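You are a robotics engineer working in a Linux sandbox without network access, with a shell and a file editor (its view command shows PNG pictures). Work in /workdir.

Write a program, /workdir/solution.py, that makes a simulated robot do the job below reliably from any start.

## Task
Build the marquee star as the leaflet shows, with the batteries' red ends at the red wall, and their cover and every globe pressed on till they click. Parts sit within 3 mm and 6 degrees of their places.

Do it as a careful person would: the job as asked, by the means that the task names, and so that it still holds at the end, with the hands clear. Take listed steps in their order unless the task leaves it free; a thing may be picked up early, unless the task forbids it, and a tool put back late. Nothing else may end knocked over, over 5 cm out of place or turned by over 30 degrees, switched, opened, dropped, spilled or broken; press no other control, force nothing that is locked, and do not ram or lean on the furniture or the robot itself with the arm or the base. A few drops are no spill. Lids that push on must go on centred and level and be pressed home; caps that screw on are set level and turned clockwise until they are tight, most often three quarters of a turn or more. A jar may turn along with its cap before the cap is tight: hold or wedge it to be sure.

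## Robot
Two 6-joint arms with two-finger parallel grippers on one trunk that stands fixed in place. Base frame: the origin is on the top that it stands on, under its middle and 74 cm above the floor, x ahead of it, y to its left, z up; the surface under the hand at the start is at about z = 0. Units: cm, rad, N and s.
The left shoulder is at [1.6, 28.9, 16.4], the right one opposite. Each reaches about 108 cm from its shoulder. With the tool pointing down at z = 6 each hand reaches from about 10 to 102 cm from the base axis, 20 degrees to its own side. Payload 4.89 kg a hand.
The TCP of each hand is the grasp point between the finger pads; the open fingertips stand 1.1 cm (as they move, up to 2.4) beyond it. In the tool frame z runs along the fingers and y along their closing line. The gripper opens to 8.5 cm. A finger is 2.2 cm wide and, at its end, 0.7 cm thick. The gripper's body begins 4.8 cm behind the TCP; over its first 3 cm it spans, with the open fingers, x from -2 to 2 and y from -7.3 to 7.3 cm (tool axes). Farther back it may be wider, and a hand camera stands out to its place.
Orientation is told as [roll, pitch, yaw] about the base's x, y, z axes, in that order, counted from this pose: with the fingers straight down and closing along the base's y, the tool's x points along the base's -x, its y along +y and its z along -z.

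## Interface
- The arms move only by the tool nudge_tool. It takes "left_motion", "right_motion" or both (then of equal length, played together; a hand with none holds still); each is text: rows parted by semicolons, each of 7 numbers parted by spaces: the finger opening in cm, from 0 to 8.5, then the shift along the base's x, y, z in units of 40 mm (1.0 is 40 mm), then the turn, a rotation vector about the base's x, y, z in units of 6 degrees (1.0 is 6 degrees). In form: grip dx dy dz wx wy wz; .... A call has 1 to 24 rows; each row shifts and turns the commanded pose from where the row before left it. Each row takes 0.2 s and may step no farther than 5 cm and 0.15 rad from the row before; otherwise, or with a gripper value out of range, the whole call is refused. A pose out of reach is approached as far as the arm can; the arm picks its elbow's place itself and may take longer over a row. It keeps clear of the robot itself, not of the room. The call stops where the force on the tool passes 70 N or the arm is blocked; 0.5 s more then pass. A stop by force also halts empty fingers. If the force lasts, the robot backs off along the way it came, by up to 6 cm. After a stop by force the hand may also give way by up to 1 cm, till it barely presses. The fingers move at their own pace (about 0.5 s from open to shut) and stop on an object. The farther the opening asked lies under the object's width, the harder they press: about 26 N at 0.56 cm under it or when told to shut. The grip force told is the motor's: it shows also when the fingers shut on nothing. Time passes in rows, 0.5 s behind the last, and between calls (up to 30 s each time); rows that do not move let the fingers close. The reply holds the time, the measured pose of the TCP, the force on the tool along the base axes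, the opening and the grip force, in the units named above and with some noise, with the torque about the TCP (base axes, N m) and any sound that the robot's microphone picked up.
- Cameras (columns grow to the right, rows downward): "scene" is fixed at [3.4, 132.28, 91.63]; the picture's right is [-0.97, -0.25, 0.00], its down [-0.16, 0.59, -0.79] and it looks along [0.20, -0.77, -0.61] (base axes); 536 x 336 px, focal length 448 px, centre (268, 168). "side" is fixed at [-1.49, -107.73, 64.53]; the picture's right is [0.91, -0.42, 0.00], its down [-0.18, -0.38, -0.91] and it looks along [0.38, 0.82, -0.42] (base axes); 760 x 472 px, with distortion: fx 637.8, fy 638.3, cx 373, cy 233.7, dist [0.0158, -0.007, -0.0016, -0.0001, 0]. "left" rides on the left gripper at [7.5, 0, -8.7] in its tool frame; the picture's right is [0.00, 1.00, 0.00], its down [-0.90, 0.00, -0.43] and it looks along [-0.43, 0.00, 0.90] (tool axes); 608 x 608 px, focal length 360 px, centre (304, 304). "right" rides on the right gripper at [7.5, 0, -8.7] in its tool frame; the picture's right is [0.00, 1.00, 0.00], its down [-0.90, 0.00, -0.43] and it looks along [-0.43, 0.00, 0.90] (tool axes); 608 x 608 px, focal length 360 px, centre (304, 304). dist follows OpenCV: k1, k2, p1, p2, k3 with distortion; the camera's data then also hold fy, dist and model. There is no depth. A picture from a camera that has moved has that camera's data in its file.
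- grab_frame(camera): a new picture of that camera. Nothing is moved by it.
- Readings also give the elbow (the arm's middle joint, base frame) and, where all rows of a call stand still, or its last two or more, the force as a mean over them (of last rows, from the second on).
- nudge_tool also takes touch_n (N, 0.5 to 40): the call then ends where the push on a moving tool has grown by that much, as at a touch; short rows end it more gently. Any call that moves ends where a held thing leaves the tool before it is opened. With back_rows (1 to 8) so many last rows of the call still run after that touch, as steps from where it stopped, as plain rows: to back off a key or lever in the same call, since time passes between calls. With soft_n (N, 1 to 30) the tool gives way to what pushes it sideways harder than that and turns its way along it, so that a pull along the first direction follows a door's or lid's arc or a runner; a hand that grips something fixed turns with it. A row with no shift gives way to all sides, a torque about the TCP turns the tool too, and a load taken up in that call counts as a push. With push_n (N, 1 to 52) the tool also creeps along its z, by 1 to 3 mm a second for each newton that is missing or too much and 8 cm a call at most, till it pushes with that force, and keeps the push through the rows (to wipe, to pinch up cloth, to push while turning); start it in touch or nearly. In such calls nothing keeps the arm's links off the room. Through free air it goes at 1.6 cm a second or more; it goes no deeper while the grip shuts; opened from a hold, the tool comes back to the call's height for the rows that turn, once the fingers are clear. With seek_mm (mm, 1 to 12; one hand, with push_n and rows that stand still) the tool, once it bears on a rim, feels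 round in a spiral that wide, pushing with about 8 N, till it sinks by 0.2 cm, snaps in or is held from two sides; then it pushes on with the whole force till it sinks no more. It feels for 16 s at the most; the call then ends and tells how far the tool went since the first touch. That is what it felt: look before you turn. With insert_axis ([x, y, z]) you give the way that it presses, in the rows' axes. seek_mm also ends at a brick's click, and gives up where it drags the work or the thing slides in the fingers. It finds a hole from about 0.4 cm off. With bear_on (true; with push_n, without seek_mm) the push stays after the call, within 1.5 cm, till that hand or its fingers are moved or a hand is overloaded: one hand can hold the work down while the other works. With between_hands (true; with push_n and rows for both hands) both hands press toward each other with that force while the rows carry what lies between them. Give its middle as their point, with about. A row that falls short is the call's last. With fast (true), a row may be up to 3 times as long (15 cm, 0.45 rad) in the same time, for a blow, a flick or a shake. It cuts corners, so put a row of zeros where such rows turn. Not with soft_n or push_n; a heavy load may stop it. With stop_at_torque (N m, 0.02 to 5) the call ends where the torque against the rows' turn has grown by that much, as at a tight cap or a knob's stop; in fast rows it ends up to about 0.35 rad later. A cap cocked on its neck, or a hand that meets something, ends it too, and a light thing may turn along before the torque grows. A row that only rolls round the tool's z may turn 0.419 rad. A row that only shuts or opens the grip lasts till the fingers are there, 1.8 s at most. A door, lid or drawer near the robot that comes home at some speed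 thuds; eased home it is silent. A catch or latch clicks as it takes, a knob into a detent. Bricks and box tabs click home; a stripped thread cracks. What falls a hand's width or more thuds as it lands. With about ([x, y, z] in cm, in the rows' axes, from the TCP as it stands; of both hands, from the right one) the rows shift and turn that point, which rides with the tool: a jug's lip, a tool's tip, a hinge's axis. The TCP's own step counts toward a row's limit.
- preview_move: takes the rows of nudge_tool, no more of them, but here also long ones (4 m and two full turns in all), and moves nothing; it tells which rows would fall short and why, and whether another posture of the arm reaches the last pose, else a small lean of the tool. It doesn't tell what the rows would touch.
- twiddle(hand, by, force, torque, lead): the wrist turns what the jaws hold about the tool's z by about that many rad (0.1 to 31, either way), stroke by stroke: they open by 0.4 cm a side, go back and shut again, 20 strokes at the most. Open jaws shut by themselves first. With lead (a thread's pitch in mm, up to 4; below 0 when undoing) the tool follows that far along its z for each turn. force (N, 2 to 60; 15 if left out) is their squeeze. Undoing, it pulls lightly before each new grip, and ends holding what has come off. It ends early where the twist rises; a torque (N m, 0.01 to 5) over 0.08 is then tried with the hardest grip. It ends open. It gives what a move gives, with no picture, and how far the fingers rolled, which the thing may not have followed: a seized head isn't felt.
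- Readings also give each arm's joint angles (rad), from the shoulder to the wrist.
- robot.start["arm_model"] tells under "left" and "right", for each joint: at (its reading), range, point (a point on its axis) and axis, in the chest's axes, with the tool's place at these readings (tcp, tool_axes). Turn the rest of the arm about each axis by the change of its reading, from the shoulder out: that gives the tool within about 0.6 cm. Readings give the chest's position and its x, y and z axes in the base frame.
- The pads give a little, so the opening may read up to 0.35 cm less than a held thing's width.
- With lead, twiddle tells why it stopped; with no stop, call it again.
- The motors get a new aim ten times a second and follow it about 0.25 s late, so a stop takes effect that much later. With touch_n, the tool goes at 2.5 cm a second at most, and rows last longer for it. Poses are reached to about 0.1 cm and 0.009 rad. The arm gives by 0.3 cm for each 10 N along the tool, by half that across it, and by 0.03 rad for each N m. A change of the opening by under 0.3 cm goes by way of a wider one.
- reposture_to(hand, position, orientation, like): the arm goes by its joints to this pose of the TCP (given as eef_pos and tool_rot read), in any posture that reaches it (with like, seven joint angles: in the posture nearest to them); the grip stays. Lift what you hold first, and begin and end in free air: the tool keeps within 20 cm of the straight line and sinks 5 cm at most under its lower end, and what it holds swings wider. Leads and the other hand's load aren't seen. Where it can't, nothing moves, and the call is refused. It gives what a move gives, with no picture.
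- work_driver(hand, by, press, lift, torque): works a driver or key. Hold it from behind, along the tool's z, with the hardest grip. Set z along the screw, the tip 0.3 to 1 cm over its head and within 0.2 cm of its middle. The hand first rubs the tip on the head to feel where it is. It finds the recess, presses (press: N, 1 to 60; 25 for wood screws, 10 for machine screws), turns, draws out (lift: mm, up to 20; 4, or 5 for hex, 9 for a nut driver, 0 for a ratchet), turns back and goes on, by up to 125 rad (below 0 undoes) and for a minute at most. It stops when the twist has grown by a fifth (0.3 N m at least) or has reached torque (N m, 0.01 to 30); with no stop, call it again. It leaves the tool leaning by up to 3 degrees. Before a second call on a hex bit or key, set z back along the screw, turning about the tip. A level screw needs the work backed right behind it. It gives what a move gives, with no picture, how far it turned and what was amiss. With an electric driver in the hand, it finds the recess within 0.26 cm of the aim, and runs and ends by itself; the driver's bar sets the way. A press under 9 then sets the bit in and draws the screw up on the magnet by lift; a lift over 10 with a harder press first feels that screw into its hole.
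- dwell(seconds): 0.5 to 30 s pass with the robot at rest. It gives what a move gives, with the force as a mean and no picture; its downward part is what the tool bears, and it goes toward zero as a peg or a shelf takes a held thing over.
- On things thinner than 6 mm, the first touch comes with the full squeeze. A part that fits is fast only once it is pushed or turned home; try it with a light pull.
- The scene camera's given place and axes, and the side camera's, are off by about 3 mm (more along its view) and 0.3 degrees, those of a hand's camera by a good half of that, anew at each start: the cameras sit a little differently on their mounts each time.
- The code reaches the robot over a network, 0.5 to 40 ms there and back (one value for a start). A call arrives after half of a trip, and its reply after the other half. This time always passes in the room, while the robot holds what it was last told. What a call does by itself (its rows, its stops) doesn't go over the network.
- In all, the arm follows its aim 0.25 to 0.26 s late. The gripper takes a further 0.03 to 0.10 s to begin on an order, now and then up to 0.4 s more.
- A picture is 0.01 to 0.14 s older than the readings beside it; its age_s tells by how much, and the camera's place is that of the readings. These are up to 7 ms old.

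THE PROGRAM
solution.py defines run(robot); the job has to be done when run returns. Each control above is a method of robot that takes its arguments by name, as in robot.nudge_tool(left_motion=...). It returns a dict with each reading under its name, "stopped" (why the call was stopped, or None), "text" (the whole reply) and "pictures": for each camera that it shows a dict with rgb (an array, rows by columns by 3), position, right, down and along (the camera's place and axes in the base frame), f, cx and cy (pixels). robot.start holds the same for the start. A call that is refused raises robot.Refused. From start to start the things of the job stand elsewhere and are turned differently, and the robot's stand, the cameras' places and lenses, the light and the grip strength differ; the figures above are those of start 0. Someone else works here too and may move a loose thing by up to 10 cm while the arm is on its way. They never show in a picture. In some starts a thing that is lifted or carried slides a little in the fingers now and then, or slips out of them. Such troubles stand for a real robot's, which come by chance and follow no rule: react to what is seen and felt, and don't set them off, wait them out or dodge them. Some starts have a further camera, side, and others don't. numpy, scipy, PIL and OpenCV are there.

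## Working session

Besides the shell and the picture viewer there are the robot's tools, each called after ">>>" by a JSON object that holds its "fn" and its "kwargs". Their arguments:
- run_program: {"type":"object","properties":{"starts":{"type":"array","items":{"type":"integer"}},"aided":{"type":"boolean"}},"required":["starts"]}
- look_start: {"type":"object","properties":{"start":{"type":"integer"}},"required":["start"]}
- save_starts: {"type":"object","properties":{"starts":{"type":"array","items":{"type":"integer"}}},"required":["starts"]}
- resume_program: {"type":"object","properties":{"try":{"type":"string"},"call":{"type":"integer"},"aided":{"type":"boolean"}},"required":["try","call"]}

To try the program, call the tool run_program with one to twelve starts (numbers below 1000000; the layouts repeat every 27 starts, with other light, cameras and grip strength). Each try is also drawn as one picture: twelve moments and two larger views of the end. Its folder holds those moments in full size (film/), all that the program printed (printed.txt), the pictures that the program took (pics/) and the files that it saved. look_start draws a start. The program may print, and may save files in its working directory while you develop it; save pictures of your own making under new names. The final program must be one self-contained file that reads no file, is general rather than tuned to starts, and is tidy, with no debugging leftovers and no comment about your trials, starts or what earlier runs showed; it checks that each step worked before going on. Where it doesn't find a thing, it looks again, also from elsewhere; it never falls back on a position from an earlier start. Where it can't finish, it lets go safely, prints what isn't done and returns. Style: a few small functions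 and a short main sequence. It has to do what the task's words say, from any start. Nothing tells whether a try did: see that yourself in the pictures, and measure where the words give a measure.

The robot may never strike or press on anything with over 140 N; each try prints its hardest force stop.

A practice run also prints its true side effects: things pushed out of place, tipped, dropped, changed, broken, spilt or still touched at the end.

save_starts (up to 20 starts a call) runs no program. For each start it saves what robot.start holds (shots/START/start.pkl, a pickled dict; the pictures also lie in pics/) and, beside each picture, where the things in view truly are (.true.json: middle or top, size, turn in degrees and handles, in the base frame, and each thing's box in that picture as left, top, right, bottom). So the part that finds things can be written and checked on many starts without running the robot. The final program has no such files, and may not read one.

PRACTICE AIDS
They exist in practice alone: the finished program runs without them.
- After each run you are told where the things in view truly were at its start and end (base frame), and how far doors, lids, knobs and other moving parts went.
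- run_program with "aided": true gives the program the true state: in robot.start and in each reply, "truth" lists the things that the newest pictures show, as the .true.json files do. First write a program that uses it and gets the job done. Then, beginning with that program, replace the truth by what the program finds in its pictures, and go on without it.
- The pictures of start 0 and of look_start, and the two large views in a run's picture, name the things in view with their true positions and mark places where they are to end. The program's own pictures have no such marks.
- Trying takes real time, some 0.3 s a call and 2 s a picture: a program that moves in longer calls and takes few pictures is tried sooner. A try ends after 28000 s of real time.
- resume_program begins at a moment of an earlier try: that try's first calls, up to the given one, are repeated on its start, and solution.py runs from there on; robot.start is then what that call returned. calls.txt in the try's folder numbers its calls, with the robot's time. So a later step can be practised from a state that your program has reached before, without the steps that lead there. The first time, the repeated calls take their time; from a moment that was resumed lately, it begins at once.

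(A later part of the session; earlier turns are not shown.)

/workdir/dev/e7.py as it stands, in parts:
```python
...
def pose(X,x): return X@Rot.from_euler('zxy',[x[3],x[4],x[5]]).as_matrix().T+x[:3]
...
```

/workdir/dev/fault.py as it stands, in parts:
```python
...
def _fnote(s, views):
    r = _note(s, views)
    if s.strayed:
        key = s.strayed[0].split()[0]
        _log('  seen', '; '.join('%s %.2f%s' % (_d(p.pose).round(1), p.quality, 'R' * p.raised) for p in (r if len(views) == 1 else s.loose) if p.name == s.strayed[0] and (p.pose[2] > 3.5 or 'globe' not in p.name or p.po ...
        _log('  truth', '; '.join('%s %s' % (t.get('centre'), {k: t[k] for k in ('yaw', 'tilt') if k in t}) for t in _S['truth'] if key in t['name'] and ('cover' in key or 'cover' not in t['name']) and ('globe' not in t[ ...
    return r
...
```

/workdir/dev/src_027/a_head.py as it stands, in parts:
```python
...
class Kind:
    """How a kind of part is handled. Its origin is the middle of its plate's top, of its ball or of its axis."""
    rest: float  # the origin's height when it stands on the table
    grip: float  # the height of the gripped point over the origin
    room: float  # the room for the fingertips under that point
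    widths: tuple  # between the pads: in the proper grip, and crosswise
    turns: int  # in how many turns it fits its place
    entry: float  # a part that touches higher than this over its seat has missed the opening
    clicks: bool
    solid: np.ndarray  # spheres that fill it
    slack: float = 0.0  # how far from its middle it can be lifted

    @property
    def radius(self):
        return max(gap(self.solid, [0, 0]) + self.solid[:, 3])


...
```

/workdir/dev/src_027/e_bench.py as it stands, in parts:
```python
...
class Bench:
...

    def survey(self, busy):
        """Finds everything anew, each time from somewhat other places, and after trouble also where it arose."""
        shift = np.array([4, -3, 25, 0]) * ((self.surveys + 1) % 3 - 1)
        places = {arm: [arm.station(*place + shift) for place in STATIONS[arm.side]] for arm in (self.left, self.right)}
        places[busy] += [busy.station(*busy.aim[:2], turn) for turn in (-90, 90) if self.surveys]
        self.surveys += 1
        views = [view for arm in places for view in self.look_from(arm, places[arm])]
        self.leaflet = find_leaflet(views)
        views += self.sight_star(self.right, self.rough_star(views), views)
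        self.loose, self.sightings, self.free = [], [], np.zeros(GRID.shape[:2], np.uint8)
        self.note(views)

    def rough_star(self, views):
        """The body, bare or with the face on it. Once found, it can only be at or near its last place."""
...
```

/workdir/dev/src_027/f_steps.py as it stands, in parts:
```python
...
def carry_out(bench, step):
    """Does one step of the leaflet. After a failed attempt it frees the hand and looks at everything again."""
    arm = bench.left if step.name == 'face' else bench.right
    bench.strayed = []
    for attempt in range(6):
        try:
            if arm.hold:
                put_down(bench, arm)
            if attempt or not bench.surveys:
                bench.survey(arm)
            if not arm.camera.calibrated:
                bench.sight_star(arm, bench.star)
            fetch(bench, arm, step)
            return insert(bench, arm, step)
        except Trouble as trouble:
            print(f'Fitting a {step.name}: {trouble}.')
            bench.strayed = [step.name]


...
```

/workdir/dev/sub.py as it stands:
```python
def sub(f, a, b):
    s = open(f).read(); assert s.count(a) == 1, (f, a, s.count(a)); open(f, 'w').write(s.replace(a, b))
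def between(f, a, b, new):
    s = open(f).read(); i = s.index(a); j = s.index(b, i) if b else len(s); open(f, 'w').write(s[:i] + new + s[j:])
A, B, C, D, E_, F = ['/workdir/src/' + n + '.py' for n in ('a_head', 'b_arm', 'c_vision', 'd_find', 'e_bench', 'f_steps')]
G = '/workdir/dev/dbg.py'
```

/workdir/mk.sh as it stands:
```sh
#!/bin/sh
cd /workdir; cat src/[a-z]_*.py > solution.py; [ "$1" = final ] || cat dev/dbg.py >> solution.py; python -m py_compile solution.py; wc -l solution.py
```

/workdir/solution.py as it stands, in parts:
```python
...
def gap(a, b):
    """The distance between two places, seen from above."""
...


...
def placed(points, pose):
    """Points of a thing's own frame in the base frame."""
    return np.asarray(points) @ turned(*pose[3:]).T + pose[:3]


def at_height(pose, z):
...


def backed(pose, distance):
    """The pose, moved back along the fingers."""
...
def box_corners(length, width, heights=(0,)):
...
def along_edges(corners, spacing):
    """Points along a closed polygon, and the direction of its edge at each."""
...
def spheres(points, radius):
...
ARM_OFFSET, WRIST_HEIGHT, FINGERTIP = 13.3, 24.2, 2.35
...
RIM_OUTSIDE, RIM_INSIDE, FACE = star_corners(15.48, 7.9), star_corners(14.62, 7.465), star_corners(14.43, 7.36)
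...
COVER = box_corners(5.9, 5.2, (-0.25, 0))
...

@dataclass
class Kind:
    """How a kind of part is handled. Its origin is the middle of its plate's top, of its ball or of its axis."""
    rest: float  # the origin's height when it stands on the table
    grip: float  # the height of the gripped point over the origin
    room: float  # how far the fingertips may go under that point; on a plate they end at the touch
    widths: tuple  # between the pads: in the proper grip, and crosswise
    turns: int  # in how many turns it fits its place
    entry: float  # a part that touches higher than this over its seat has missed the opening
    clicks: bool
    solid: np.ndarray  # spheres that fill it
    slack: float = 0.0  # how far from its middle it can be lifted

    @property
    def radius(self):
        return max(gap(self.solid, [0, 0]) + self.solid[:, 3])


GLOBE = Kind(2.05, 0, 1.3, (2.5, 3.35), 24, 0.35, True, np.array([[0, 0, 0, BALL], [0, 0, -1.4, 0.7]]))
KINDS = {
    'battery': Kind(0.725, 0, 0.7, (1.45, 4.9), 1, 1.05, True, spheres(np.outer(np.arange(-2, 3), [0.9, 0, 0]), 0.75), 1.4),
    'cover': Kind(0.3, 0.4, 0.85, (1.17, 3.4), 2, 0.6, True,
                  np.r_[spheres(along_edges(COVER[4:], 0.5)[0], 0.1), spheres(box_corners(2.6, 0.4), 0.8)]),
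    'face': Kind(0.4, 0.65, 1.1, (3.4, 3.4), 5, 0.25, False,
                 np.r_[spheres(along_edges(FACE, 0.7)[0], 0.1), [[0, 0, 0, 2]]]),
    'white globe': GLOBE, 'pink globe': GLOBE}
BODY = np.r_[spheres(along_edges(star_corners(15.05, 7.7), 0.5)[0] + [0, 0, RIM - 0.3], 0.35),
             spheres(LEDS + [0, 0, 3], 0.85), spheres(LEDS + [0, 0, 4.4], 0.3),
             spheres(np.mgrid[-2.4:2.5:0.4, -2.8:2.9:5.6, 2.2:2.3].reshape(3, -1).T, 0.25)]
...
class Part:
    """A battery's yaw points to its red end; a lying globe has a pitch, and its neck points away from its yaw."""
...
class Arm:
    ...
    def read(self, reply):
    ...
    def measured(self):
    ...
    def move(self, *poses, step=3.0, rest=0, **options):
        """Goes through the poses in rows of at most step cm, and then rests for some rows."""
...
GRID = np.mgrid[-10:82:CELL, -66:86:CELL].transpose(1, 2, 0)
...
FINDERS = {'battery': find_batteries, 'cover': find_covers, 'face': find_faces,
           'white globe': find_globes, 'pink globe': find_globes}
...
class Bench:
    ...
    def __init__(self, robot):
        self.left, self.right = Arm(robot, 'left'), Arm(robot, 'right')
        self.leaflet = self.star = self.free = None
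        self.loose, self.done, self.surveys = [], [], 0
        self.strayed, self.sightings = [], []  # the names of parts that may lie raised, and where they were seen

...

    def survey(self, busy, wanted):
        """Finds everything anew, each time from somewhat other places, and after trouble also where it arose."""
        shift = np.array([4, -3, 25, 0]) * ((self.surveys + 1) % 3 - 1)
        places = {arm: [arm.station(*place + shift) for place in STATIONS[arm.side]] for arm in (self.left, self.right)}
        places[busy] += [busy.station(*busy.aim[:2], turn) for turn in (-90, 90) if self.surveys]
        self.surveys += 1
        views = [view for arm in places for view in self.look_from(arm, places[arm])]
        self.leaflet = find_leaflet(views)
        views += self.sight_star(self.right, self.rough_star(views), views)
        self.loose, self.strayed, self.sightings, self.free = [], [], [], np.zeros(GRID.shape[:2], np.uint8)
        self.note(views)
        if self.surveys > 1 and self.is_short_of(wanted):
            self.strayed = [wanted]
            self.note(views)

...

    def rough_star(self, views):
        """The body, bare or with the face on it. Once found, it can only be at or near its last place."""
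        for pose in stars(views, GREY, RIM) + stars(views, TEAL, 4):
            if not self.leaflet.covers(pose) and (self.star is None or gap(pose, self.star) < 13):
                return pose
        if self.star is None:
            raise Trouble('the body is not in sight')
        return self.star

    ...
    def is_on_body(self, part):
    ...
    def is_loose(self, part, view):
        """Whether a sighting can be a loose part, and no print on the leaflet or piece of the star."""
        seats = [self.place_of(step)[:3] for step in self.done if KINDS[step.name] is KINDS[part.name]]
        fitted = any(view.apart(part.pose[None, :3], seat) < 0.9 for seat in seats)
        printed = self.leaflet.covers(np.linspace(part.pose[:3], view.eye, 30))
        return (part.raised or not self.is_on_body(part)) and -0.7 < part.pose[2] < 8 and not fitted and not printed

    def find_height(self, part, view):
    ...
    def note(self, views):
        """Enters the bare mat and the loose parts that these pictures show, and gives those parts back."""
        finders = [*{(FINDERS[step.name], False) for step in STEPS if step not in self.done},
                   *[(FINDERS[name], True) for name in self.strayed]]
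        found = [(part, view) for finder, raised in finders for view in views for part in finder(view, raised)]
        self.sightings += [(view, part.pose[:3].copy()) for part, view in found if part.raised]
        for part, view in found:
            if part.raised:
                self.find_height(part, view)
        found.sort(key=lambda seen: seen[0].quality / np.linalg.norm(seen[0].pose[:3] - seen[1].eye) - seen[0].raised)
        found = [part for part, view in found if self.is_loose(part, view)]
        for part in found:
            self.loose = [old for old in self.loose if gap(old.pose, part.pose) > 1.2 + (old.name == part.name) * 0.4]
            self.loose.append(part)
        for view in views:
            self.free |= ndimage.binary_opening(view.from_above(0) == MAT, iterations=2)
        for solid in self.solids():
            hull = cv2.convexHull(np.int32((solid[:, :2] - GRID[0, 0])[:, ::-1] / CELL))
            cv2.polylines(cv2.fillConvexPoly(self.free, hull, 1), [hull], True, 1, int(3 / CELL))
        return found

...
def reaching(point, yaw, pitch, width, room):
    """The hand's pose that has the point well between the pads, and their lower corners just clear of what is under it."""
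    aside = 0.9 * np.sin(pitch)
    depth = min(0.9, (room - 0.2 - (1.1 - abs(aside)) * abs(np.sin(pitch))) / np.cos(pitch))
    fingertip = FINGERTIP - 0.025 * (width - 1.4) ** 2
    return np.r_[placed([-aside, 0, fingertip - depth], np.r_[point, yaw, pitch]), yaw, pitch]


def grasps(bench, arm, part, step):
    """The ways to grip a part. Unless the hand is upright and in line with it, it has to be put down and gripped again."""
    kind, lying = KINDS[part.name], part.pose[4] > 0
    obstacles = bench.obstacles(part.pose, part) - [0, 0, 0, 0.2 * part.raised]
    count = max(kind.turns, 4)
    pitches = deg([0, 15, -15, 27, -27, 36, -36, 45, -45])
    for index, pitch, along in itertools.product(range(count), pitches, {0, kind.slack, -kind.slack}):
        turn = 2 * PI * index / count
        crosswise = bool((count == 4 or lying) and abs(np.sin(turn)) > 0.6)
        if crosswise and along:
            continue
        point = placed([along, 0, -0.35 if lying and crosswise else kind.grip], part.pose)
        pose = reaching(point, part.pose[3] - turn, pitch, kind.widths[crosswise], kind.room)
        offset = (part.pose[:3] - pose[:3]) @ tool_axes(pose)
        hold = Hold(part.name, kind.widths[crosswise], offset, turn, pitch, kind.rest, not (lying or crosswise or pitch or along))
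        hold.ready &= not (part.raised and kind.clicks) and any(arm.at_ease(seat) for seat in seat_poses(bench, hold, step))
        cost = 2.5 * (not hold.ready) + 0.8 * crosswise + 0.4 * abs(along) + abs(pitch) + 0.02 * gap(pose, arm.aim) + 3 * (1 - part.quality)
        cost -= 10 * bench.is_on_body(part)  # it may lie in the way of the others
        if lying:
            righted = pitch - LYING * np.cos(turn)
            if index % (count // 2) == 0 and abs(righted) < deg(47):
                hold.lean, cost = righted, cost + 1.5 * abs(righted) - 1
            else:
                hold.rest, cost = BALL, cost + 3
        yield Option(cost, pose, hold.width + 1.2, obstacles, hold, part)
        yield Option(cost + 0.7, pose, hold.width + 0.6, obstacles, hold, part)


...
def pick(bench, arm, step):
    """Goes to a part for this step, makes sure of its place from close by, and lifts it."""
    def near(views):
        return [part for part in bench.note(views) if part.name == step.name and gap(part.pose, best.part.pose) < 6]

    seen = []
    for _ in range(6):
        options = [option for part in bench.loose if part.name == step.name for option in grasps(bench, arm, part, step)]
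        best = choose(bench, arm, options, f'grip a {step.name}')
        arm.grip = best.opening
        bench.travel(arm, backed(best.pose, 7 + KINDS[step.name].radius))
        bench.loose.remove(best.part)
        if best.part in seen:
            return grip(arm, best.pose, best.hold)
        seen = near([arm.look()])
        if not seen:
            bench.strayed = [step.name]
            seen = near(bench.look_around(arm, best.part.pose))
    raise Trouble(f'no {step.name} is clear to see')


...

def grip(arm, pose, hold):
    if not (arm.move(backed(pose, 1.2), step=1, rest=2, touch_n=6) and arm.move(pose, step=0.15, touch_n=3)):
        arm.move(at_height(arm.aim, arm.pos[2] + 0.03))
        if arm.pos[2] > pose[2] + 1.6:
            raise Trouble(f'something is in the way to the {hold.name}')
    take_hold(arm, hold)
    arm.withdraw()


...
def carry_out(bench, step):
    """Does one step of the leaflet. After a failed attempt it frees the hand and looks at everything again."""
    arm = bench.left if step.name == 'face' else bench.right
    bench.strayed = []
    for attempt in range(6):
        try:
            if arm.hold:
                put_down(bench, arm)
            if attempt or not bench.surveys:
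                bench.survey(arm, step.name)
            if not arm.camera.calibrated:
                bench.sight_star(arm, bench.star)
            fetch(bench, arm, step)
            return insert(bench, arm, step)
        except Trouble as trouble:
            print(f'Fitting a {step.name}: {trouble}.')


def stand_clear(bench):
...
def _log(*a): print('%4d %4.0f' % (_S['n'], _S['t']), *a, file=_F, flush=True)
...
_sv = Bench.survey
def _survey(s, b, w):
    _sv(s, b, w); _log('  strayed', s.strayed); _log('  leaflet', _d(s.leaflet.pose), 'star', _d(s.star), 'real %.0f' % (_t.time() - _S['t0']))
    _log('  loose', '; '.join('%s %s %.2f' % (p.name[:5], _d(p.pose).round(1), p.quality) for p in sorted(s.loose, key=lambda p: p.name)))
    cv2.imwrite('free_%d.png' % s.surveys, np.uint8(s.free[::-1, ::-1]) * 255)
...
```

>>> {"fn": "run_program", "kwargs": {"starts": [47,48,49,50,53,55], "aided": true}}

```text
start 47: the program ran to its end; ended at 1763 s after 919 calls; force stops 0; side effects: none; picture: runs/030_start47/film.png
truly, at the start (base frame, cm): marquee star middle [35.7, 5.6, 2.4], turned -102.0 degrees; star face middle [32.2, 43.6, 0.9], turned 82.0 degrees; green battery middle [8.5, -0.7, 0.7], turned 97.0 degrees; green battery middle [8.3, -7.0, 0.7], turned 25.0 degrees; battery cover middle [13.2, -22.6, 0.5], turned 143.0 degrees; pink globe middle [29.7, -16.9, 1.6], turned -109.0 degrees; white globe middle [32.8, -21.9, 2.2], turned -90.0 degrees; pink globe middle [32.8, -31.5, 2.2], turned -90.0 degrees; white globe middle [32.8, -26.7, 2.2], turned -90.0 degrees; pink globe middle [38.3, -17.1, 2.2], turned -90.0 degrees; white globe middle [32.2, -39.6, 1.6], turned 90.0 degrees; pink globe middle [52.5, -19.5,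 1.6], turned 65.0 degrees; white globe middle [38.3, -31.5, 2.2], turned -90.0 degrees; pink globe middle [54.8, -27.9, 1.6], turned 114.0 degrees; white globe middle [47.3, -19.3, 1.6], turned 81.0 degrees; star leaflet middle [66.7, 6.6, 13.3], turned -89.0 degrees
truly, at the end (base frame, cm): marquee star middle [35.5, 5.4, 2.4], turned -101.0 degrees; star face middle [33.1, 6.8, 4.5], turned 43.0 degrees; green battery middle [35.4, 5.4, 1.7], turned -101.0 degrees; green battery middle [32.7, 6.0, 1.7], turned -101.0 degrees; pink globe middle [29.7, -16.9, 1.6], turned -109.0 degrees; white globe middle [33.4, 10.9, 5.6], turned -87.0 degrees; pink globe middle [32.8, -31.5, 2.2], turned -90.0 degrees; white globe middle [32.8, -26.7, 2.2], turned -90.0 degrees; pink globe middle [38.3, -17.1, 2.2], turned -90.0 degrees; white globe middle [38.8, 7.9, 5.6], turned 167.0 degrees; pink globe middle [52.5, -19.5, 1.6], turned 65.0 degrees; white globe middle [38.3, -31.5, 2.2], turned -90.0 degrees; pink globe middle [54.8, -27.9, 1.6], turned 114.0 degrees; white globe middle [16.4, 9.4, 1.6], turned 133.0 degrees; globe holder middle [35.6, -26.7, 0.6], turned -90.0 degrees
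Fitting a battery: the battery left the fingers.
Fitting a face: the face left the fingers.
Fitting a white globe: the white globe left the fingers.
Fitting a white globe: the white globe left the fingers.
Fitting a white globe: something is in the way of the white globe.
Fitting a white globe: something is in the way of the white globe.
Fitting a white globe: something is in the way of the white globe.
Fitting a white globe: something is in the way of the white globe.
Fitting a white globe: something is in the way of the white globe.
Not fitted: white globe, pink globe.

start 48: the program ran to its end; ended at 1318 s after 696 calls; force stops 0; side effects: none; picture: runs/030_start48/film.png
truly, at the start (base frame, cm): marquee star middle [35.1, 13.0, 2.4], turned -90.0 degrees; star face middle [34.6, 48.4, 0.9], turned -7.0 degrees; green battery middle [22.1, -28.1, 0.7], turned 84.0 degrees; green battery middle [13.2, -23.4, 0.7], turned -25.0 degrees; battery cover middle [21.8, -19.9, 0.5], turned -66.0 degrees; pink globe middle [31.6, -5.7, 2.2], turned -88.0 degrees; white globe middle [31.7, -10.5, 2.2], turned -88.0 degrees; pink globe middle [32.0, -20.1, 2.2], turned -88.0 degrees; white globe middle [31.9, -15.3, 2.2], turned -88.0 degrees; pink globe middle [45.4, -6.4, 1.6], turned 106.0 degrees; white globe middle [33.0, -28.0, 1.6], turned 108.0 degrees; pink globe middle [37.2, -10.3, 2.2], turned -88.0 degrees; white globe middle [56.4, -25.0, 1.6], turned -91.0 degrees; pink globe middle [30.0, -34.5, 1.6], turned -146.0 degrees; white globe middle [52.6, -6.3, 1.6], turned -159.0 degrees; star leaflet middle [66.1, 20.6, 13.3], turned -92.0 degrees
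truly, at the end (base frame, cm): marquee star middle [34.9, 13.1, 2.4], turned -90.0 degrees; star face middle [34.6, 48.4, 0.9], turned -7.0 degrees; green battery middle [32.0, 13.1, 1.7], turned -90.0 degrees; green battery middle [34.8, 13.1, 1.7], turned -90.0 degrees; battery cover middle [29.8, 2.8, 2.6], turned -16.0 degrees; pink globe middle [31.6, -5.7, 2.2], turned -88.0 degrees; white globe middle [31.7, -10.5, 2.2], turned -88.0 degrees; pink globe middle [32.0, -20.1, 2.2], turned -88.0 degrees; white globe middle [31.9, -15.3, 2.2], turned -88.0 degrees; pink globe middle [45.4, -6.4, 1.6], turned 106.0 degrees; white globe middle [33.0, -28.0, 1.6], turned 108.0 degrees; pink globe middle [37.2, -10.3, 2.2], turned -88.0 degrees; white globe middle [56.4, -25.0, 1.6], turned -91.0 degrees; pink globe middle [30.0, -34.5, 1.6], turned -146.0 degrees; white globe middle [52.6, -6.3, 1.6], turned -159.0 degrees
Fitting a cover: the cover left the fingers.
Fitting a cover: there is no way to grip a cover.
Fitting a cover: the right hand was stopped on its way.
Fitting a cover: there is no way to grip a cover.
Fitting a cover: there is no way to grip a cover.
Fitting a cover: there is no way to grip a cover.
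Not fitted: cover, face, white globe, white globe, pink globe.

start 49: the program ran to its end; ended at 1484 s after 772 calls; force stops 1, the hardest at 70 N; side effects: none; picture: runs/030_start49/film.png
truly, at the start (base frame, cm): marquee star middle [35.1, 13.0, 2.4], turned -90.0 degrees; star face middle [35.4, 46.0, 0.9], turned -90.0 degrees; green battery middle [9.1, 1.7, 0.7], turned -2.0 degrees; green battery middle [15.7, 5.9, 0.7], turned 18.0 degrees; battery cover middle [17.1, -23.9, 0.5], turned -5.0 degrees; pink globe middle [17.2, -6.0, 1.6], turned 114.0 degrees; white globe middle [32.8, -11.9, 2.2], turned -90.0 degrees; pink globe middle [32.8, -21.5, 2.2], turned -90.0 degrees; white globe middle [32.8, -16.7, 2.2], turned -90.0 degrees; pink globe middle [38.3, -7.1, 2.2], turned -90.0 degrees; white globe middle [19.0, -14.8, 1.6], turned 157.0 degrees; pink globe middle [51.7, -7.3, 1.6], turned 22.0 degrees; white globe middle [46.8, -23.4, 1.6], turned 12.0 degrees; pink globe middle [30.9, -38.5, 1.6], turned 49.0 degrees; white globe middle [48.9, -13.6, 1.6], turned -111.0 degrees; star leaflet middle [67.4, 3.2, 13.3], turned -86.0 degrees
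truly, at the end (base frame, cm): marquee star middle [35.0, 12.8, 2.4], turned -90.0 degrees; star face middle [33.9, 11.5, 4.5], turned -162.0 degrees; green battery middle [34.8, 12.8, 1.7], turned -90.0 degrees; green battery middle [32.1, 12.8, 1.7], turned -90.0 degrees; battery cover middle [33.5, 12.8, 3.0], turned 90.0 degrees; pink globe middle [43.8, 12.8, 5.6], turned 115.0 degrees; white globe middle [37.7, 15.9, 5.6], turned -91.0 degrees; pink globe middle [32.8, -21.5, 2.2], turned -90.0 degrees; white globe middle [31.9, 17.8, 5.6], turned -75.0 degrees; pink globe middle [40.6, 3.6, 1.6], turned -88.0 degrees; white globe middle [19.0, -14.8, 1.6], turned 157.0 degrees; pink globe middle [51.7, -7.3, 1.6], turned 22.0 degrees; white globe middle [45.5, 7.9, 1.2], turned -45.0 degrees; pink globe middle [30.9, -38.5, 1.6], turned 49.0 degrees; white globe middle [26.1, 14.9, 5.3], turned -65.0 degrees
Fitting a battery: the battery left the fingers.
Fitting a cover: the cover left the fingers.
Fitting a face: the face left the fingers.
Fitting a white globe: the white globe left the fingers.
Fitting a white globe: the white globe left the fingers.
Fitting a pink globe: the pink globe left the fingers.
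The star is built.

start 50: the program ran to its end; ended at 1981 s after 1017 calls; force stops 0; side effects: none; picture: runs/030_start50/film.png
truly, at the start (base frame, cm): marquee star middle [36.6, 13.5, 2.4], turned -88.0 degrees; star face middle [38.3, 49.9, 0.9], turned -167.0 degrees; green battery middle [31.0, -38.1, 0.7], turned 87.0 degrees; battery cover middle [17.3, -18.1, 0.5], turned -157.0 degrees; pink globe middle [14.5, 8.4, 1.6], turned 148.0 degrees; white globe middle [32.8, -11.9, 2.2], turned -90.0 degrees; pink globe middle [32.8, -21.5, 2.2], turned -90.0 degrees; white globe middle [32.8, -16.7, 2.2], turned -90.0 degrees; pink globe middle [45.6, -8.3, 1.6], turned -152.0 degrees; white globe middle [20.4, -31.2, 1.6], turned -95.0 degrees; pink globe middle [38.3, -11.9, 2.2], turned -90.0 degrees; white globe middle [38.3, -21.5, 2.2], turned -90.0 degrees; pink globe middle [46.5, -29.8, 1.6], turned 51.0 degrees; white globe middle [38.3, -16.7, 2.2], turned -90.0 degrees; star leaflet middle [65.1, 7.6, 13.3], turned -92.0 degrees; globe holder middle [35.6, -16.7, 0.6], turned -90.0 degrees
truly, at the end (base frame, cm): marquee star middle [36.3, 13.4, 2.4], turned -88.0 degrees; star face middle [33.9, 12.4, 4.5], turned 127.0 degrees; green battery middle [36.2, 13.3, 1.7], turned -88.0 degrees; pink globe middle [23.5, 13.5, 1.4], turned 19.0 degrees; white globe middle [39.0, 16.5, 5.6], turned -81.0 degrees; pink globe middle [32.8, -21.5, 2.2], turned -90.0 degrees; white globe middle [33.1, 18.2, 5.6], turned -73.0 degrees; pink globe middle [45.2, 13.6, 5.6], turned -137.0 degrees; white globe middle [20.4, -31.2, 1.6], turned -95.0 degrees; pink globe middle [38.3, -11.9, 2.2], turned -90.0 degrees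; white globe middle [41.4, 14.1, 5.1], turned 151.0 degrees; pink globe middle [46.5, -29.8, 1.6], turned 51.0 degrees; white globe middle [35.7, 12.2, 6.9], turned -74.0 degrees
Fitting a battery: the battery left the fingers.
Fitting a cover: the cover left the fingers.
Fitting a face: the face left the fingers.
Fitting a face: there is no way to grip a face.
Fitting a face: there is no way to grip a face.
Fitting a white globe: the white globe left the fingers.
Fitting a white globe: the white globe does not go home.
Fitting a white globe: the white globe left the fingers.
Fitting a pink globe: the pink globe left the fingers.
The star is built.

start 53: the program ran to its end; ended at 1932 s after 943 calls; force stops 0; side effects: none; picture: runs/030_start53/film.png
truly, at the start (base frame, cm): marquee star middle [24.7, 16.7, 2.4], turned -89.0 degrees; star face middle [32.7, 50.7, 0.9], turned -7.0 degrees; green battery middle [41.5, -33.5, 0.7], turned -87.0 degrees; green battery middle [19.5, -14.0, 0.7], turned -54.0 degrees; battery cover middle [13.0, -3.7, 0.5], turned -62.0 degrees; pink globe middle [40.8, -7.8, 2.2], turned -84.0 degrees; white globe middle [41.4, -12.6, 2.2], turned -84.0 degrees; pink globe middle [16.4, -19.3, 1.6], turned 71.0 degrees; white globe middle [41.9, -17.3, 2.2], turned -84.0 degrees; pink globe middle [43.6, -2.7, 1.2], turned 64.0 degrees; white globe middle [42.9, -26.9, 2.2], turned -84.0 degrees; pink globe middle [46.8, -12.0, 2.2], turned -84.0 degrees; white globe middle [47.8, -21.5, 2.2], turned -84.0 degrees; pink globe middle [48.3, -26.3, 2.2], turned -84.0 degrees; white globe middle [47.3, -16.7, 2.2], turned -84.0 degrees; star leaflet middle [67.3, 4.4, 13.3], turned -93.0 degrees
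truly, at the end (base frame, cm): marquee star middle [24.6, 16.7, 2.4], turned -89.0 degrees; star face middle [23.5, 18.0, 4.5], turned -17.0 degrees; green battery middle [24.4, 16.7, 1.7], turned -89.0 degrees; green battery middle [21.7, 16.6, 1.7], turned -89.0 degrees; battery cover middle [23.1, 16.6, 3.0], turned -89.0 degrees; pink globe middle [40.8, -7.8, 2.2], turned -84.0 degrees; white globe middle [38.1, 7.0, 1.6], turned -133.0 degrees; pink globe middle [16.4, -19.3, 1.6], turned 71.0 degrees; white globe middle [41.9, -17.3, 2.2], turned -84.0 degrees; pink globe middle [43.6, -2.7, 1.2], turned 64.0 degrees; white globe middle [27.2, 19.8, 5.6], turned -15.0 degrees; pink globe middle [46.8, -12.0, 2.2], turned -84.0 degrees; white globe middle [47.8, -21.5, 2.2], turned -84.0 degrees; pink globe middle [48.3, -26.3, 2.2], turned -84.0 degrees; white globe middle [47.3, -16.7, 2.2], turned -84.0 degrees
Fitting a battery: the battery left the fingers.
Fitting a cover: the cover left the fingers.
Fitting a face: the face left the fingers.
Fitting a face: the face left the fingers.
Fitting a face: the face sits badly in the fingers.
Fitting a white globe: the white globe left the fingers.
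Fitting a white globe: something is in the way of the white globe.
Fitting a white globe: something is in the way of the white globe.
Fitting a white globe: something is in the way of the white globe.
Fitting a white globe: something is in the way of the white globe.
Fitting a white globe: something is in the way of the white globe.
Not fitted: white globe, white globe, pink globe.

start 55: the program ran to its end; ended at 1738 s after 886 calls; force stops 0; side effects: none; picture: runs/030_start55/film.png
truly, at the start (base frame, cm): marquee star middle [38.1, 13.2, 2.4], turned -90.0 degrees; star face middle [30.3, 51.6, 0.9], turned 117.0 degrees; green battery middle [17.5, 10.8, 0.7], turned -73.0 degrees; green battery middle [19.2, 1.5, 0.7], turned -168.0 degrees; battery cover middle [10.8, -8.5, 0.5], turned -98.0 degrees; pink globe middle [31.4, -10.7, 2.2], turned -85.0 degrees; white globe middle [31.8, -15.5, 2.2], turned -85.0 degrees; pink globe middle [32.6, -25.0, 2.2], turned -85.0 degrees; white globe middle [32.2, -20.3, 2.2], turned -85.0 degrees; pink globe middle [46.5, -6.1, 1.6], turned 33.0 degrees; white globe middle [33.6, -32.8, 1.6], turned 137.0 degrees; pink globe middle [46.8, -11.2, 1.6], turned 52.0 degrees; white globe middle [55.9, -17.9, 1.6], turned 31.0 degrees; pink globe middle [51.4, -32.7, 1.6], turned 97.0 degrees; white globe middle [48.1, -18.0, 1.6], turned -158.0 degrees; star leaflet middle [64.7, 10.6, 13.3], turned -89.0 degrees
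truly, at the end (base frame, cm): marquee star middle [37.8, 13.2, 2.4], turned -90.0 degrees; star face middle [35.2, 14.1, 4.5], turned 54.0 degrees; pink globe middle [46.6, 13.2, 5.6], turned -53.0 degrees; white globe middle [40.5, 16.3, 5.6], turned -100.0 degrees; pink globe middle [32.6, -25.1, 2.2], turned -85.0 degrees; white globe middle [32.2, -20.3, 2.2], turned -85.0 degrees; pink globe middle [19.1, 13.0, 1.6], turned 43.0 degrees; white globe middle [43.6, 3.2, 1.6], turned -172.0 degrees; pink globe middle [46.8, -11.2, 1.6], turned 52.0 degrees; white globe middle [55.9, -17.9, 1.6], turned 31.0 degrees; pink globe middle [51.4, -32.7, 1.6], turned 97.0 degrees; white globe middle [34.7, 18.1, 5.6], turned -108.0 degrees
Fitting a cover: the cover left the fingers.
Fitting a face: the face left the fingers.
Fitting a white globe: the white globe left the fingers.
Fitting a pink globe: the pink globe left the fingers.
Fitting a pink globe: something is in the way of the pink globe.
Fitting a pink globe: something is in the way of the pink globe.
Fitting a pink globe: something is in the way of the pink globe.
Fitting a pink globe: something is in the way of the pink globe.
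Fitting a pink globe: something is in the way of the pink globe.
Not fitted: pink globe.
```

```bash
cd /workdir; grep -n -B9 -A7 -E "passe[sd] 70|over 70|70 N|stopped in row.*(force on the tool (passed|rose|was)|blocked)" runs/030_start49/trace.txt | cut -c1-260 | head -40; grep -o "stopped in row [0-9]* ([a-z]* hand): .\{30\}" runs/030_start49/trace.txt | cut -d: -f2 | sort | uniq -c; echo; awk '/STEP 2/,0' runs/030_start48/trace.txt | grep -E "TROUBLE|choose|FAULT|seen|truth|SHORT|stopped" | cut -c1-230 | head -30
```

```text
104- 353  658   lower True -0.08,-0.00,-0.2 z1.65/0 | +0.03,+0.03,-0.2 z1.51/1 | +0.01,+0.04,-0.2 z1.38/0 | +0.00,+0.04,-0.2 z1.26/-0 | +0.00,+0.04,+0.3 z1.15/-1 | -0.03,-0.03,+0.3 z1.04/0 | -0.01,-0.00,-0.3 z0.86/1 | -0.01,-0.00,-0.2 z0.76/0 | +0.01,+0.01,-0.
105- 353  658   pressed True off [ 0.    0.04 -0.11] yaw 0.31
106- 356  662 FAULT planned low
107- 356  662 STEP 3 face real 932
108- 369  692   rim 3 [33.46 12.86  4.72 -0.39  0.  ] moved [-0.04 -0.14 -0.39] q0.98 [-0.19  0.06 -0.25 -0.19  0.04 -0.01]
109- 370  692   choose grip a face cost 0.73 [34.13 46.35  2.13 71.8   0.  ] clear 9.00 [34.13 46.35  0.13 -0.2   0.  ] q1.00 ready
110- 373  698   choose grip a face cost 0.07 [33.99 46.07  2.39 71.78  0.  ] clear 9.00 [33.99 46.07  0.39 -0.22  0.  ] q1.00 ready
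111- 375  710    nudge l {'touch_n': 6} [33.95 46.    3.5 ] F [0.1 0.  0.1] op 4.64  
112- 376  712    nudge l {'touch_n': 3} [34.01 46.06  2.46] F [-0.3 -0.3  0.5] op 4.64 stopped in row 8 (left hand): the force on the tool changed by as much 
113: 378  714    nudge l {} [34.04 46.03  2.62] F [-1.6  1.3  0.2] op 3.38 stopped in row 1 (left hand): the force on the tool passed its limit a 
114- 378  714    shut 3.38 [34.04 46.03  2.62]
115- 382  721   held [0.04 0.02 2.22] change [0.04 0.02 0.22] turn 0.03 q1.00/1 pitch -0.3
116- 382  721   rim 1 [33.44 12.85  4.72 -0.42  0.  ] moved [-0.01 -0.01 -0.03] q0.99
117- 383  721   seat [33.48 12.83  6.22 -0.45  0.  ]
118- 384  724    nudge l {'touch_n': 6} [33.46 12.88  7.64] F [-0.3  0.2 -1.2] op 3.38  
119- 384  724 FAULT drop [33.46 12.88  7.64]
120- 386  726 TROUBLE the face left the fingers
      9  the force on the tool changed 
      1  the force on the tool passed i
      1  the held thing left the tool; 

 187  284   choose grip a cover cost 0.87 [ 21.94 -19.91   2.23 114.     0.  ] clear 3.48 [ 21.94 -19.91   0.14 114.     0.  ] q1.00 ready
 190  289   choose grip a cover cost 0.16 [ 21.84 -19.91   2.42 113.97   0.  ] clear 3.55 [ 21.84 -19.91   0.32 113.97   0.  ] q1.00 ready
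 193  299    nudge r {'touch_n': 3} [ 21.78 -19.95   2.65] F [0.3 0.4 1.5] op 2.38 stopped in row 9 (right hand): the force on the tool changed by as muc 
 197  303 FAULT drop on the way [30.94  2.28 12.  ]
 198  307 TROUBLE the cover left the fingers
 250  402   seen [ 47.1 -54.8   0.3  90.3   0. ] 0.77R; [ 36.7 -54.3   1.3  89.9   0. ] 0.75R; [ 56.1 -62.1   0.3  89.9   0. ] 0.74R
 250  402   truth [29.8, 2.8, 2.6] {'yaw': -16.0, 'tilt': 66}
 251  402   choose grip a cover cost 4.68 [ 36.72 -54.29   3.4  -90.15   0.  ] clear 2.28 [ 36.72 -54.29   1.3   89.85   0.  ] q0.75 RELAY lean 0
 254  443   seen 
 254  443   truth [29.8, 2.8, 2.6] {'yaw': -16.0, 'tilt': 66}
 263  459   seen [ 47.1 -54.8   0.3  90.3   0. ] 0.77R; [ 56.1 -62.1   0.3  89.9   0. ] 0.74R
 263  459   truth [29.8, 2.8, 2.6] {'yaw': -16.0, 'tilt': 66}
 264  459   choose grip a cover cost 3.50 [ 47.07 -54.78   2.4  -89.69   0.  ] clear 1.90 [ 47.07 -54.78   0.3   90.31   0.  ] q0.77 RELAY lean 0
 267  473   seen 
 267  473   truth [29.8, 2.8, 2.6] {'yaw': -16.0, 'tilt': 66}
 276  488   seen [ 56.1 -62.1   0.3  89.9   0. ] 0.74R
 276  488   truth [29.8, 2.8, 2.6] {'yaw': -16.0, 'tilt': 66}
 277  488   choose grip a cover cost 3.59 [ 56.12 -62.09   2.4  -90.07   0.  ] clear 1.86 [ 56.12 -62.09   0.3   89.93   0.  ] q0.74 RELAY lean 0
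 280  501   seen 
 280  501   truth [29.8, 2.8, 2.6] {'yaw': -16.0, 'tilt': 66}
 289  516   seen 
 289  516   truth [29.8, 2.8, 2.6] {'yaw': -16.0, 'tilt': 66}
 289  516 TROUBLE there is no way to grip a cover  11: the arm would meet the robot's body; sho  11: the arm would meet the robot's body; sho
 341  615   seen [ 1.8  2.6  5.7 89.8  0. ] 0.64R; [ 46.3 -59.6   0.3  90.1   0. ] 0.78R; [ 51.9 -54.7   0.3  89.7   0. ] 0.77R
 341  615   truth [29.8, 2.8, 2.6] {'yaw': -16.0, 'tilt': 66}
 345  615   choose grip a cover cost 4.68 [ 51.89 -54.68   2.4  -90.28   0.  ] clear 1.52 [ 51.89 -54.68   0.3   89.72   0.  ] q0.77 RELAY lean 0
 348  656   seen 
 348  656   truth [29.8, 2.8, 2.6] {'yaw': -16.0, 'tilt': 66}
 357  671   seen [ 1.8  2.6  5.7 89.8  0. ] 0.64R; [ 46.3 -59.6   0.3  90.1   0. ] 0.78R
 357  671   truth [29.8, 2.8, 2.6] {'yaw': -16.0, 'tilt': 66}
```

```bash
cd /workdir; for s in 50 53; do echo == $s; awk '/STEP 3/,/STEP 4/' runs/030_start$s/trace.txt | grep -E "TROUBLE|choose|FAULT|seen|truth|SHORT|stopped|shut|held|pressed" | cut -c1-190 | uniq -f2 | head -42; done
```

```text
== 50
 343  667   choose grip a face cost 0.81 [38.08 51.47  1.96 66.61  0.  ] clear 9.00 [38.08 51.47 -0.04 66.61  0.  ] q1.00 ready
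 346  674   choose grip a face cost 0.05 [37.95 51.33  2.39 66.5   0.  ] clear 9.00 [37.95 51.33  0.39 66.5   0.  ] q1.00 ready
 349  688    nudge l {'touch_n': 3} [37.88 51.48  2.47] F [ 0.6 -0.1  0.1] op 4.63 stopped in row 7 (left hand): the force on the tool changed by as much 
 351  689    shut 3.39 [37.86 51.45  2.64]
 353  691 FAULT drop on the way [39.75 22.85 12.  ]
 354  696 TROUBLE the face left the fingers
 403  776 TROUBLE there is no way to grip a face
 507 1023   choose grip a face cost 9.22 [40.06 24.42  7.25 19.3  15.  ] clear 0.02 [39.89 24.36  5.05 19.3   0.  ] q0.94 RELAY lean 15
 520 1052   seen [39.9 24.3  5.  19.2  0. ] 1.00R
 520 1052   truth [39.1, 23.2, 5.5] {'yaw': 145.0, 'tilt': 2}
 521 1052   choose grip a face cost 3.83 [39.9  24.33  7.   19.17  0.  ] clear 0.08 [39.9  24.33  5.   19.17  0.  ] q1.00 ready
 524 1073    nudge l {'touch_n': 3} [39.81 24.36  7.13] F [ 0.8 -0.4  1.4] op 4.62 stopped in row 8 (left hand): the force on the tool changed by as much 
 526 1075    shut 3.4 [39.86 24.43  7.32]
 530 1080   held [-0.04  0.04  2.28] change [-0.04  0.04  0.28] turn 0.50 q1.00/1 pitch 1.4
 548 1101   pressed True off [ 0.12  0.04 -0.05] yaw 0.44
 551 1104 FAULT planned way
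== 53
 322  624   choose grip a face cost 0.74 [32.64 49.35  2.41 11.57  0.  ] clear 9.00 [32.64 49.35  0.41 11.57  0.  ] q1.00 ready
 325  632   choose grip a face cost 0.06 [32.55 49.38  2.4  11.64  0.  ] clear 9.00 [32.55 49.38  0.4  11.64  0.  ] q1.00 ready
 328  645    nudge l {'touch_n': 3} [32.52 49.39  2.46] F [ 0.  -0.7  0.5] op 4.63 stopped in row 8 (left hand): the force on the tool changed by as much 
 330  648    shut 3.41 [32.56 49.39  2.62]
 331  650    nudge l {} [32.57 49.41 10.21] F [-0.2  0.   0.6] op 0.0 stopped in row 8 (left hand): the held thing left the tool; the comman 
 331  650 TROUBLE the face left the fingers
 383  761   choose grip a face cost 1.29 [32.5  49.57  2.42 10.97  0.  ] clear 9.00 [32.5  49.57  0.42 10.97  0.  ] q1.00 ready
 387  768   choose grip a face cost 0.07 [32.49 49.56  2.36 10.99  0.  ] clear 9.00 [32.49 49.56  0.36 10.99  0.  ] q1.00 ready
 390  782    nudge l {'touch_n': 3} [32.53 49.57  2.45] F [0.1 0.2 0. ] op 4.61 stopped in row 8 (left hand): the force on the tool changed by as much 
 392  784    shut 3.38 [32.57 49.64  2.64]
 394  786 FAULT drop on the way [36.05 31.01 12.  ]
 395  791 TROUBLE the face left the fingers
 444  875   seen [36.7 32.9  2.9  5.3  0. ] 1.00R
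 444  875   truth [37.1, 34.3, 3.1] {'yaw': -13.0, 'tilt': 13}
 447  914   choose grip a face cost 1.44 [36.74 32.87  4.9   5.31  0.  ] clear 7.11 [36.74 32.87  2.9   5.31  0.  ] q1.00 ready
 450  922   seen [36.8 33.   2.9  5.3  0. ] 0.99R
 450  922   truth [37.1, 34.3, 3.1] {'yaw': -13.0, 'tilt': 13}
 451  922   choose grip a face cost 0.03 [36.77 32.97  4.9   5.31  0.  ] clear 7.15 [36.77 32.97  2.9   5.31  0.  ] q0.99 ready
 454  936    nudge l {'touch_n': 3} [36.84 32.85  5.53] F [ 0.2 -0.1  1.7] op 4.59 stopped in row 6 (left hand): the force on the tool changed by as much 
 456  938    shut 3.44 [36.85 32.84  5.65]
 460  943 TROUBLE the face sits badly in the fingers
 461  943   choose put the face down cost 0.55 [45.  44.   2.4 24.   0. ] clear 9.00 [45.  44.   0.4 24.   0. ] q1.00 ready
 464  954    nudge l {'touch_n': 2} [45.04 43.98  3.19] F [ 0.9  0.5 -0.3] op 3.41 stopped in row 8 (left hand): the force on the tool changed by as much 
 465  955    nudge l {'touch_n': 3} [45.05 44.    3.19] F [-0.1 -0.6  0.8] op 3.41 stopped in row 3 (left hand): the force on the tool changed by as much 
 518 1066   choose grip a face cost 1.50 [45.08 44.07  2.42 24.07  0.  ] clear 9.00 [45.08 44.07  0.42 24.07  0.  ] q1.00 ready
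 522 1074   choose grip a face cost 0.01 [45.1  44.05  2.41 24.08  0.  ] clear 9.00 [45.1  44.05  0.41 24.08  0.  ] q1.00 ready
 525 1088    nudge l {'touch_n': 3} [45.1  44.18  2.46] F [ 0.3 -0.1  0.8] op 4.64 stopped in row 8 (left hand): the force on the tool changed by as much 
 527 1090    shut 3.4 [45.05 44.18  2.63]
 531 1097   held [0.1  0.02 2.23] change [0.1  0.02 0.23] turn 0.82 q1.00/1 pitch -0.1
 549 1118   pressed True off [ 0.02  0.01 -0.02] yaw -0.44
 552 1121 FAULT planned low
```

```bash
cd /workdir; cat > /tmp/e.py <<'EOF'
exec(open('dev/sub.py').read())
sub(A, "room: float  # how far the fingertips may go under that point; on a plate they end at the touch", "room: float  # the room for the fingertips under that point")
sub(A, """    slack: float = 0.0  # how far from its middle it can be lifted
""", """    slack: float = 0.0  # how far from its middle it can be lifted
    dip: float = 0.0  # how much deeper the fingertips feel for its plate, so as to take all of a low tab
""")
between(A, "KINDS = {", "BODY =", '''KINDS = {
    'battery': Kind(0.725, 0, 0.7, (1.45, 4.9), 1, 1.05, True,
                    spheres(np.outer(np.arange(-2, 3), [0.9, 0, 0]), 0.75), slack=1.4),
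    'cover': Kind(0.3, 0.4, 0.45, (1.17, 3.4), 2, 0.6, True,
                  np.r_[spheres(along_edges(COVER[4:], 0.5)[0], 0.1), spheres(box_corners(2.6, 0.4), 0.8)], dip=0.6),
    'face': Kind(0.4, 0.65, 0.7, (3.4, 3.4), 5, 0.25, False,
                 np.r_[spheres(along_edges(FACE, 0.7)[0], 0.1), [[0, 0, 0, 2]]]),
    'white globe': GLOBE, 'pink globe': GLOBE}
''')
sub(B, """@dataclass
class Hold:""", '''def fingertip(opening):
    """How far the fingers end beyond the TCP."""
    return FINGERTIP - 0.025 * (opening - 1.4) ** 2


@dataclass
class Hold:''')
sub(E_, """    fingertip = FINGERTIP - 0.025 * (width - 1.4) ** 2
    return np.r_[placed([-aside, 0, fingertip - depth],""", """    return np.r_[placed([-aside, 0, fingertip(width) - depth],""")
between(F, "def grip(arm, pose, hold):", "        if arm.pos[2] > pose[2] + 1.6", '''def grip(arm, pose, hold):
    """Goes down, grips and lifts. Fingertips that touch are first raised, as the fingers stretch when they shut."""
    end = backed(pose, -KINDS[hold.name].dip)
    if not (arm.move(backed(pose, 1.2), step=1, rest=2, touch_n=6) and arm.move(end, step=0.15, touch_n=3)):
        arm.move(at_height(arm.aim, arm.pos[2] + 0.07 + fingertip(hold.width) - fingertip(arm.opening)))
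''')
# strayed parts
sub(E_, "# the names of parts that may lie raised, and where they were seen", "# parts at the places where they went missing, and where raised ones were seen")
sub(E_, "def survey(self, busy, wanted):", "def survey(self, busy):")
between(E_, "        self.loose, self.strayed, self.sightings, self.free", "    def rough_star", '''        self.loose, self.sightings, self.free = [], [], np.zeros(GRID.shape[:2], np.uint8)
        self.note(views)

''')
sub(E_, "*[(FINDERS[name], True) for name in self.strayed]]", "*{(FINDERS[part.name], True) for part in self.strayed}]")
sub(E_, """        return (part.raised or not self.is_on_body(part)) and -0.7 < part.pose[2] < 8 and not fitted and not printed
""", """        fallen = any(gap(part.pose, lost.pose) < 15 for lost in self.strayed)
        plausible = part.raised if self.is_on_body(part) else fallen or not part.raised
        return plausible and -0.7 < part.pose[2] < 8 and not fitted and not printed
""")
sub(E_, "cost -= 10 * bench.is_on_body(part)  # it may lie in the way of the others", "cost += -10 if bench.is_on_body(part) else 3 * part.raised  # on the body it lies in the way of the others")
sub(F, "bench.strayed = [step.name]", "bench.strayed.append(best.part)")
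sub(F, "bench.survey(arm, step.name)", "bench.survey(arm)")
sub(F, """            print(f'Fitting a {step.name}: {trouble}.')
""", """            print(f'Fitting a {step.name}: {trouble}.')
            bench.strayed.append(Part(step.name, arm.measured()))
""")
sub(G, """def _survey(s, b, w):
    _sv(s, b, w); _log('  strayed', s.strayed);""", """def _survey(s, b):
    _sv(s, b);""")
sub('dev/fault.py', "key = s.strayed[0].split()[0]", "key = s.strayed[0].name.split()[0]")
sub('dev/fault.py', "p.name == s.strayed[0] and", "p.name == s.strayed[0].name and")
EOF
python /tmp/e.py; ./mk.sh; cat dev/fault.py >> solution.py; python -m py_compile solution.py
```

```text
1197 solution.py
```

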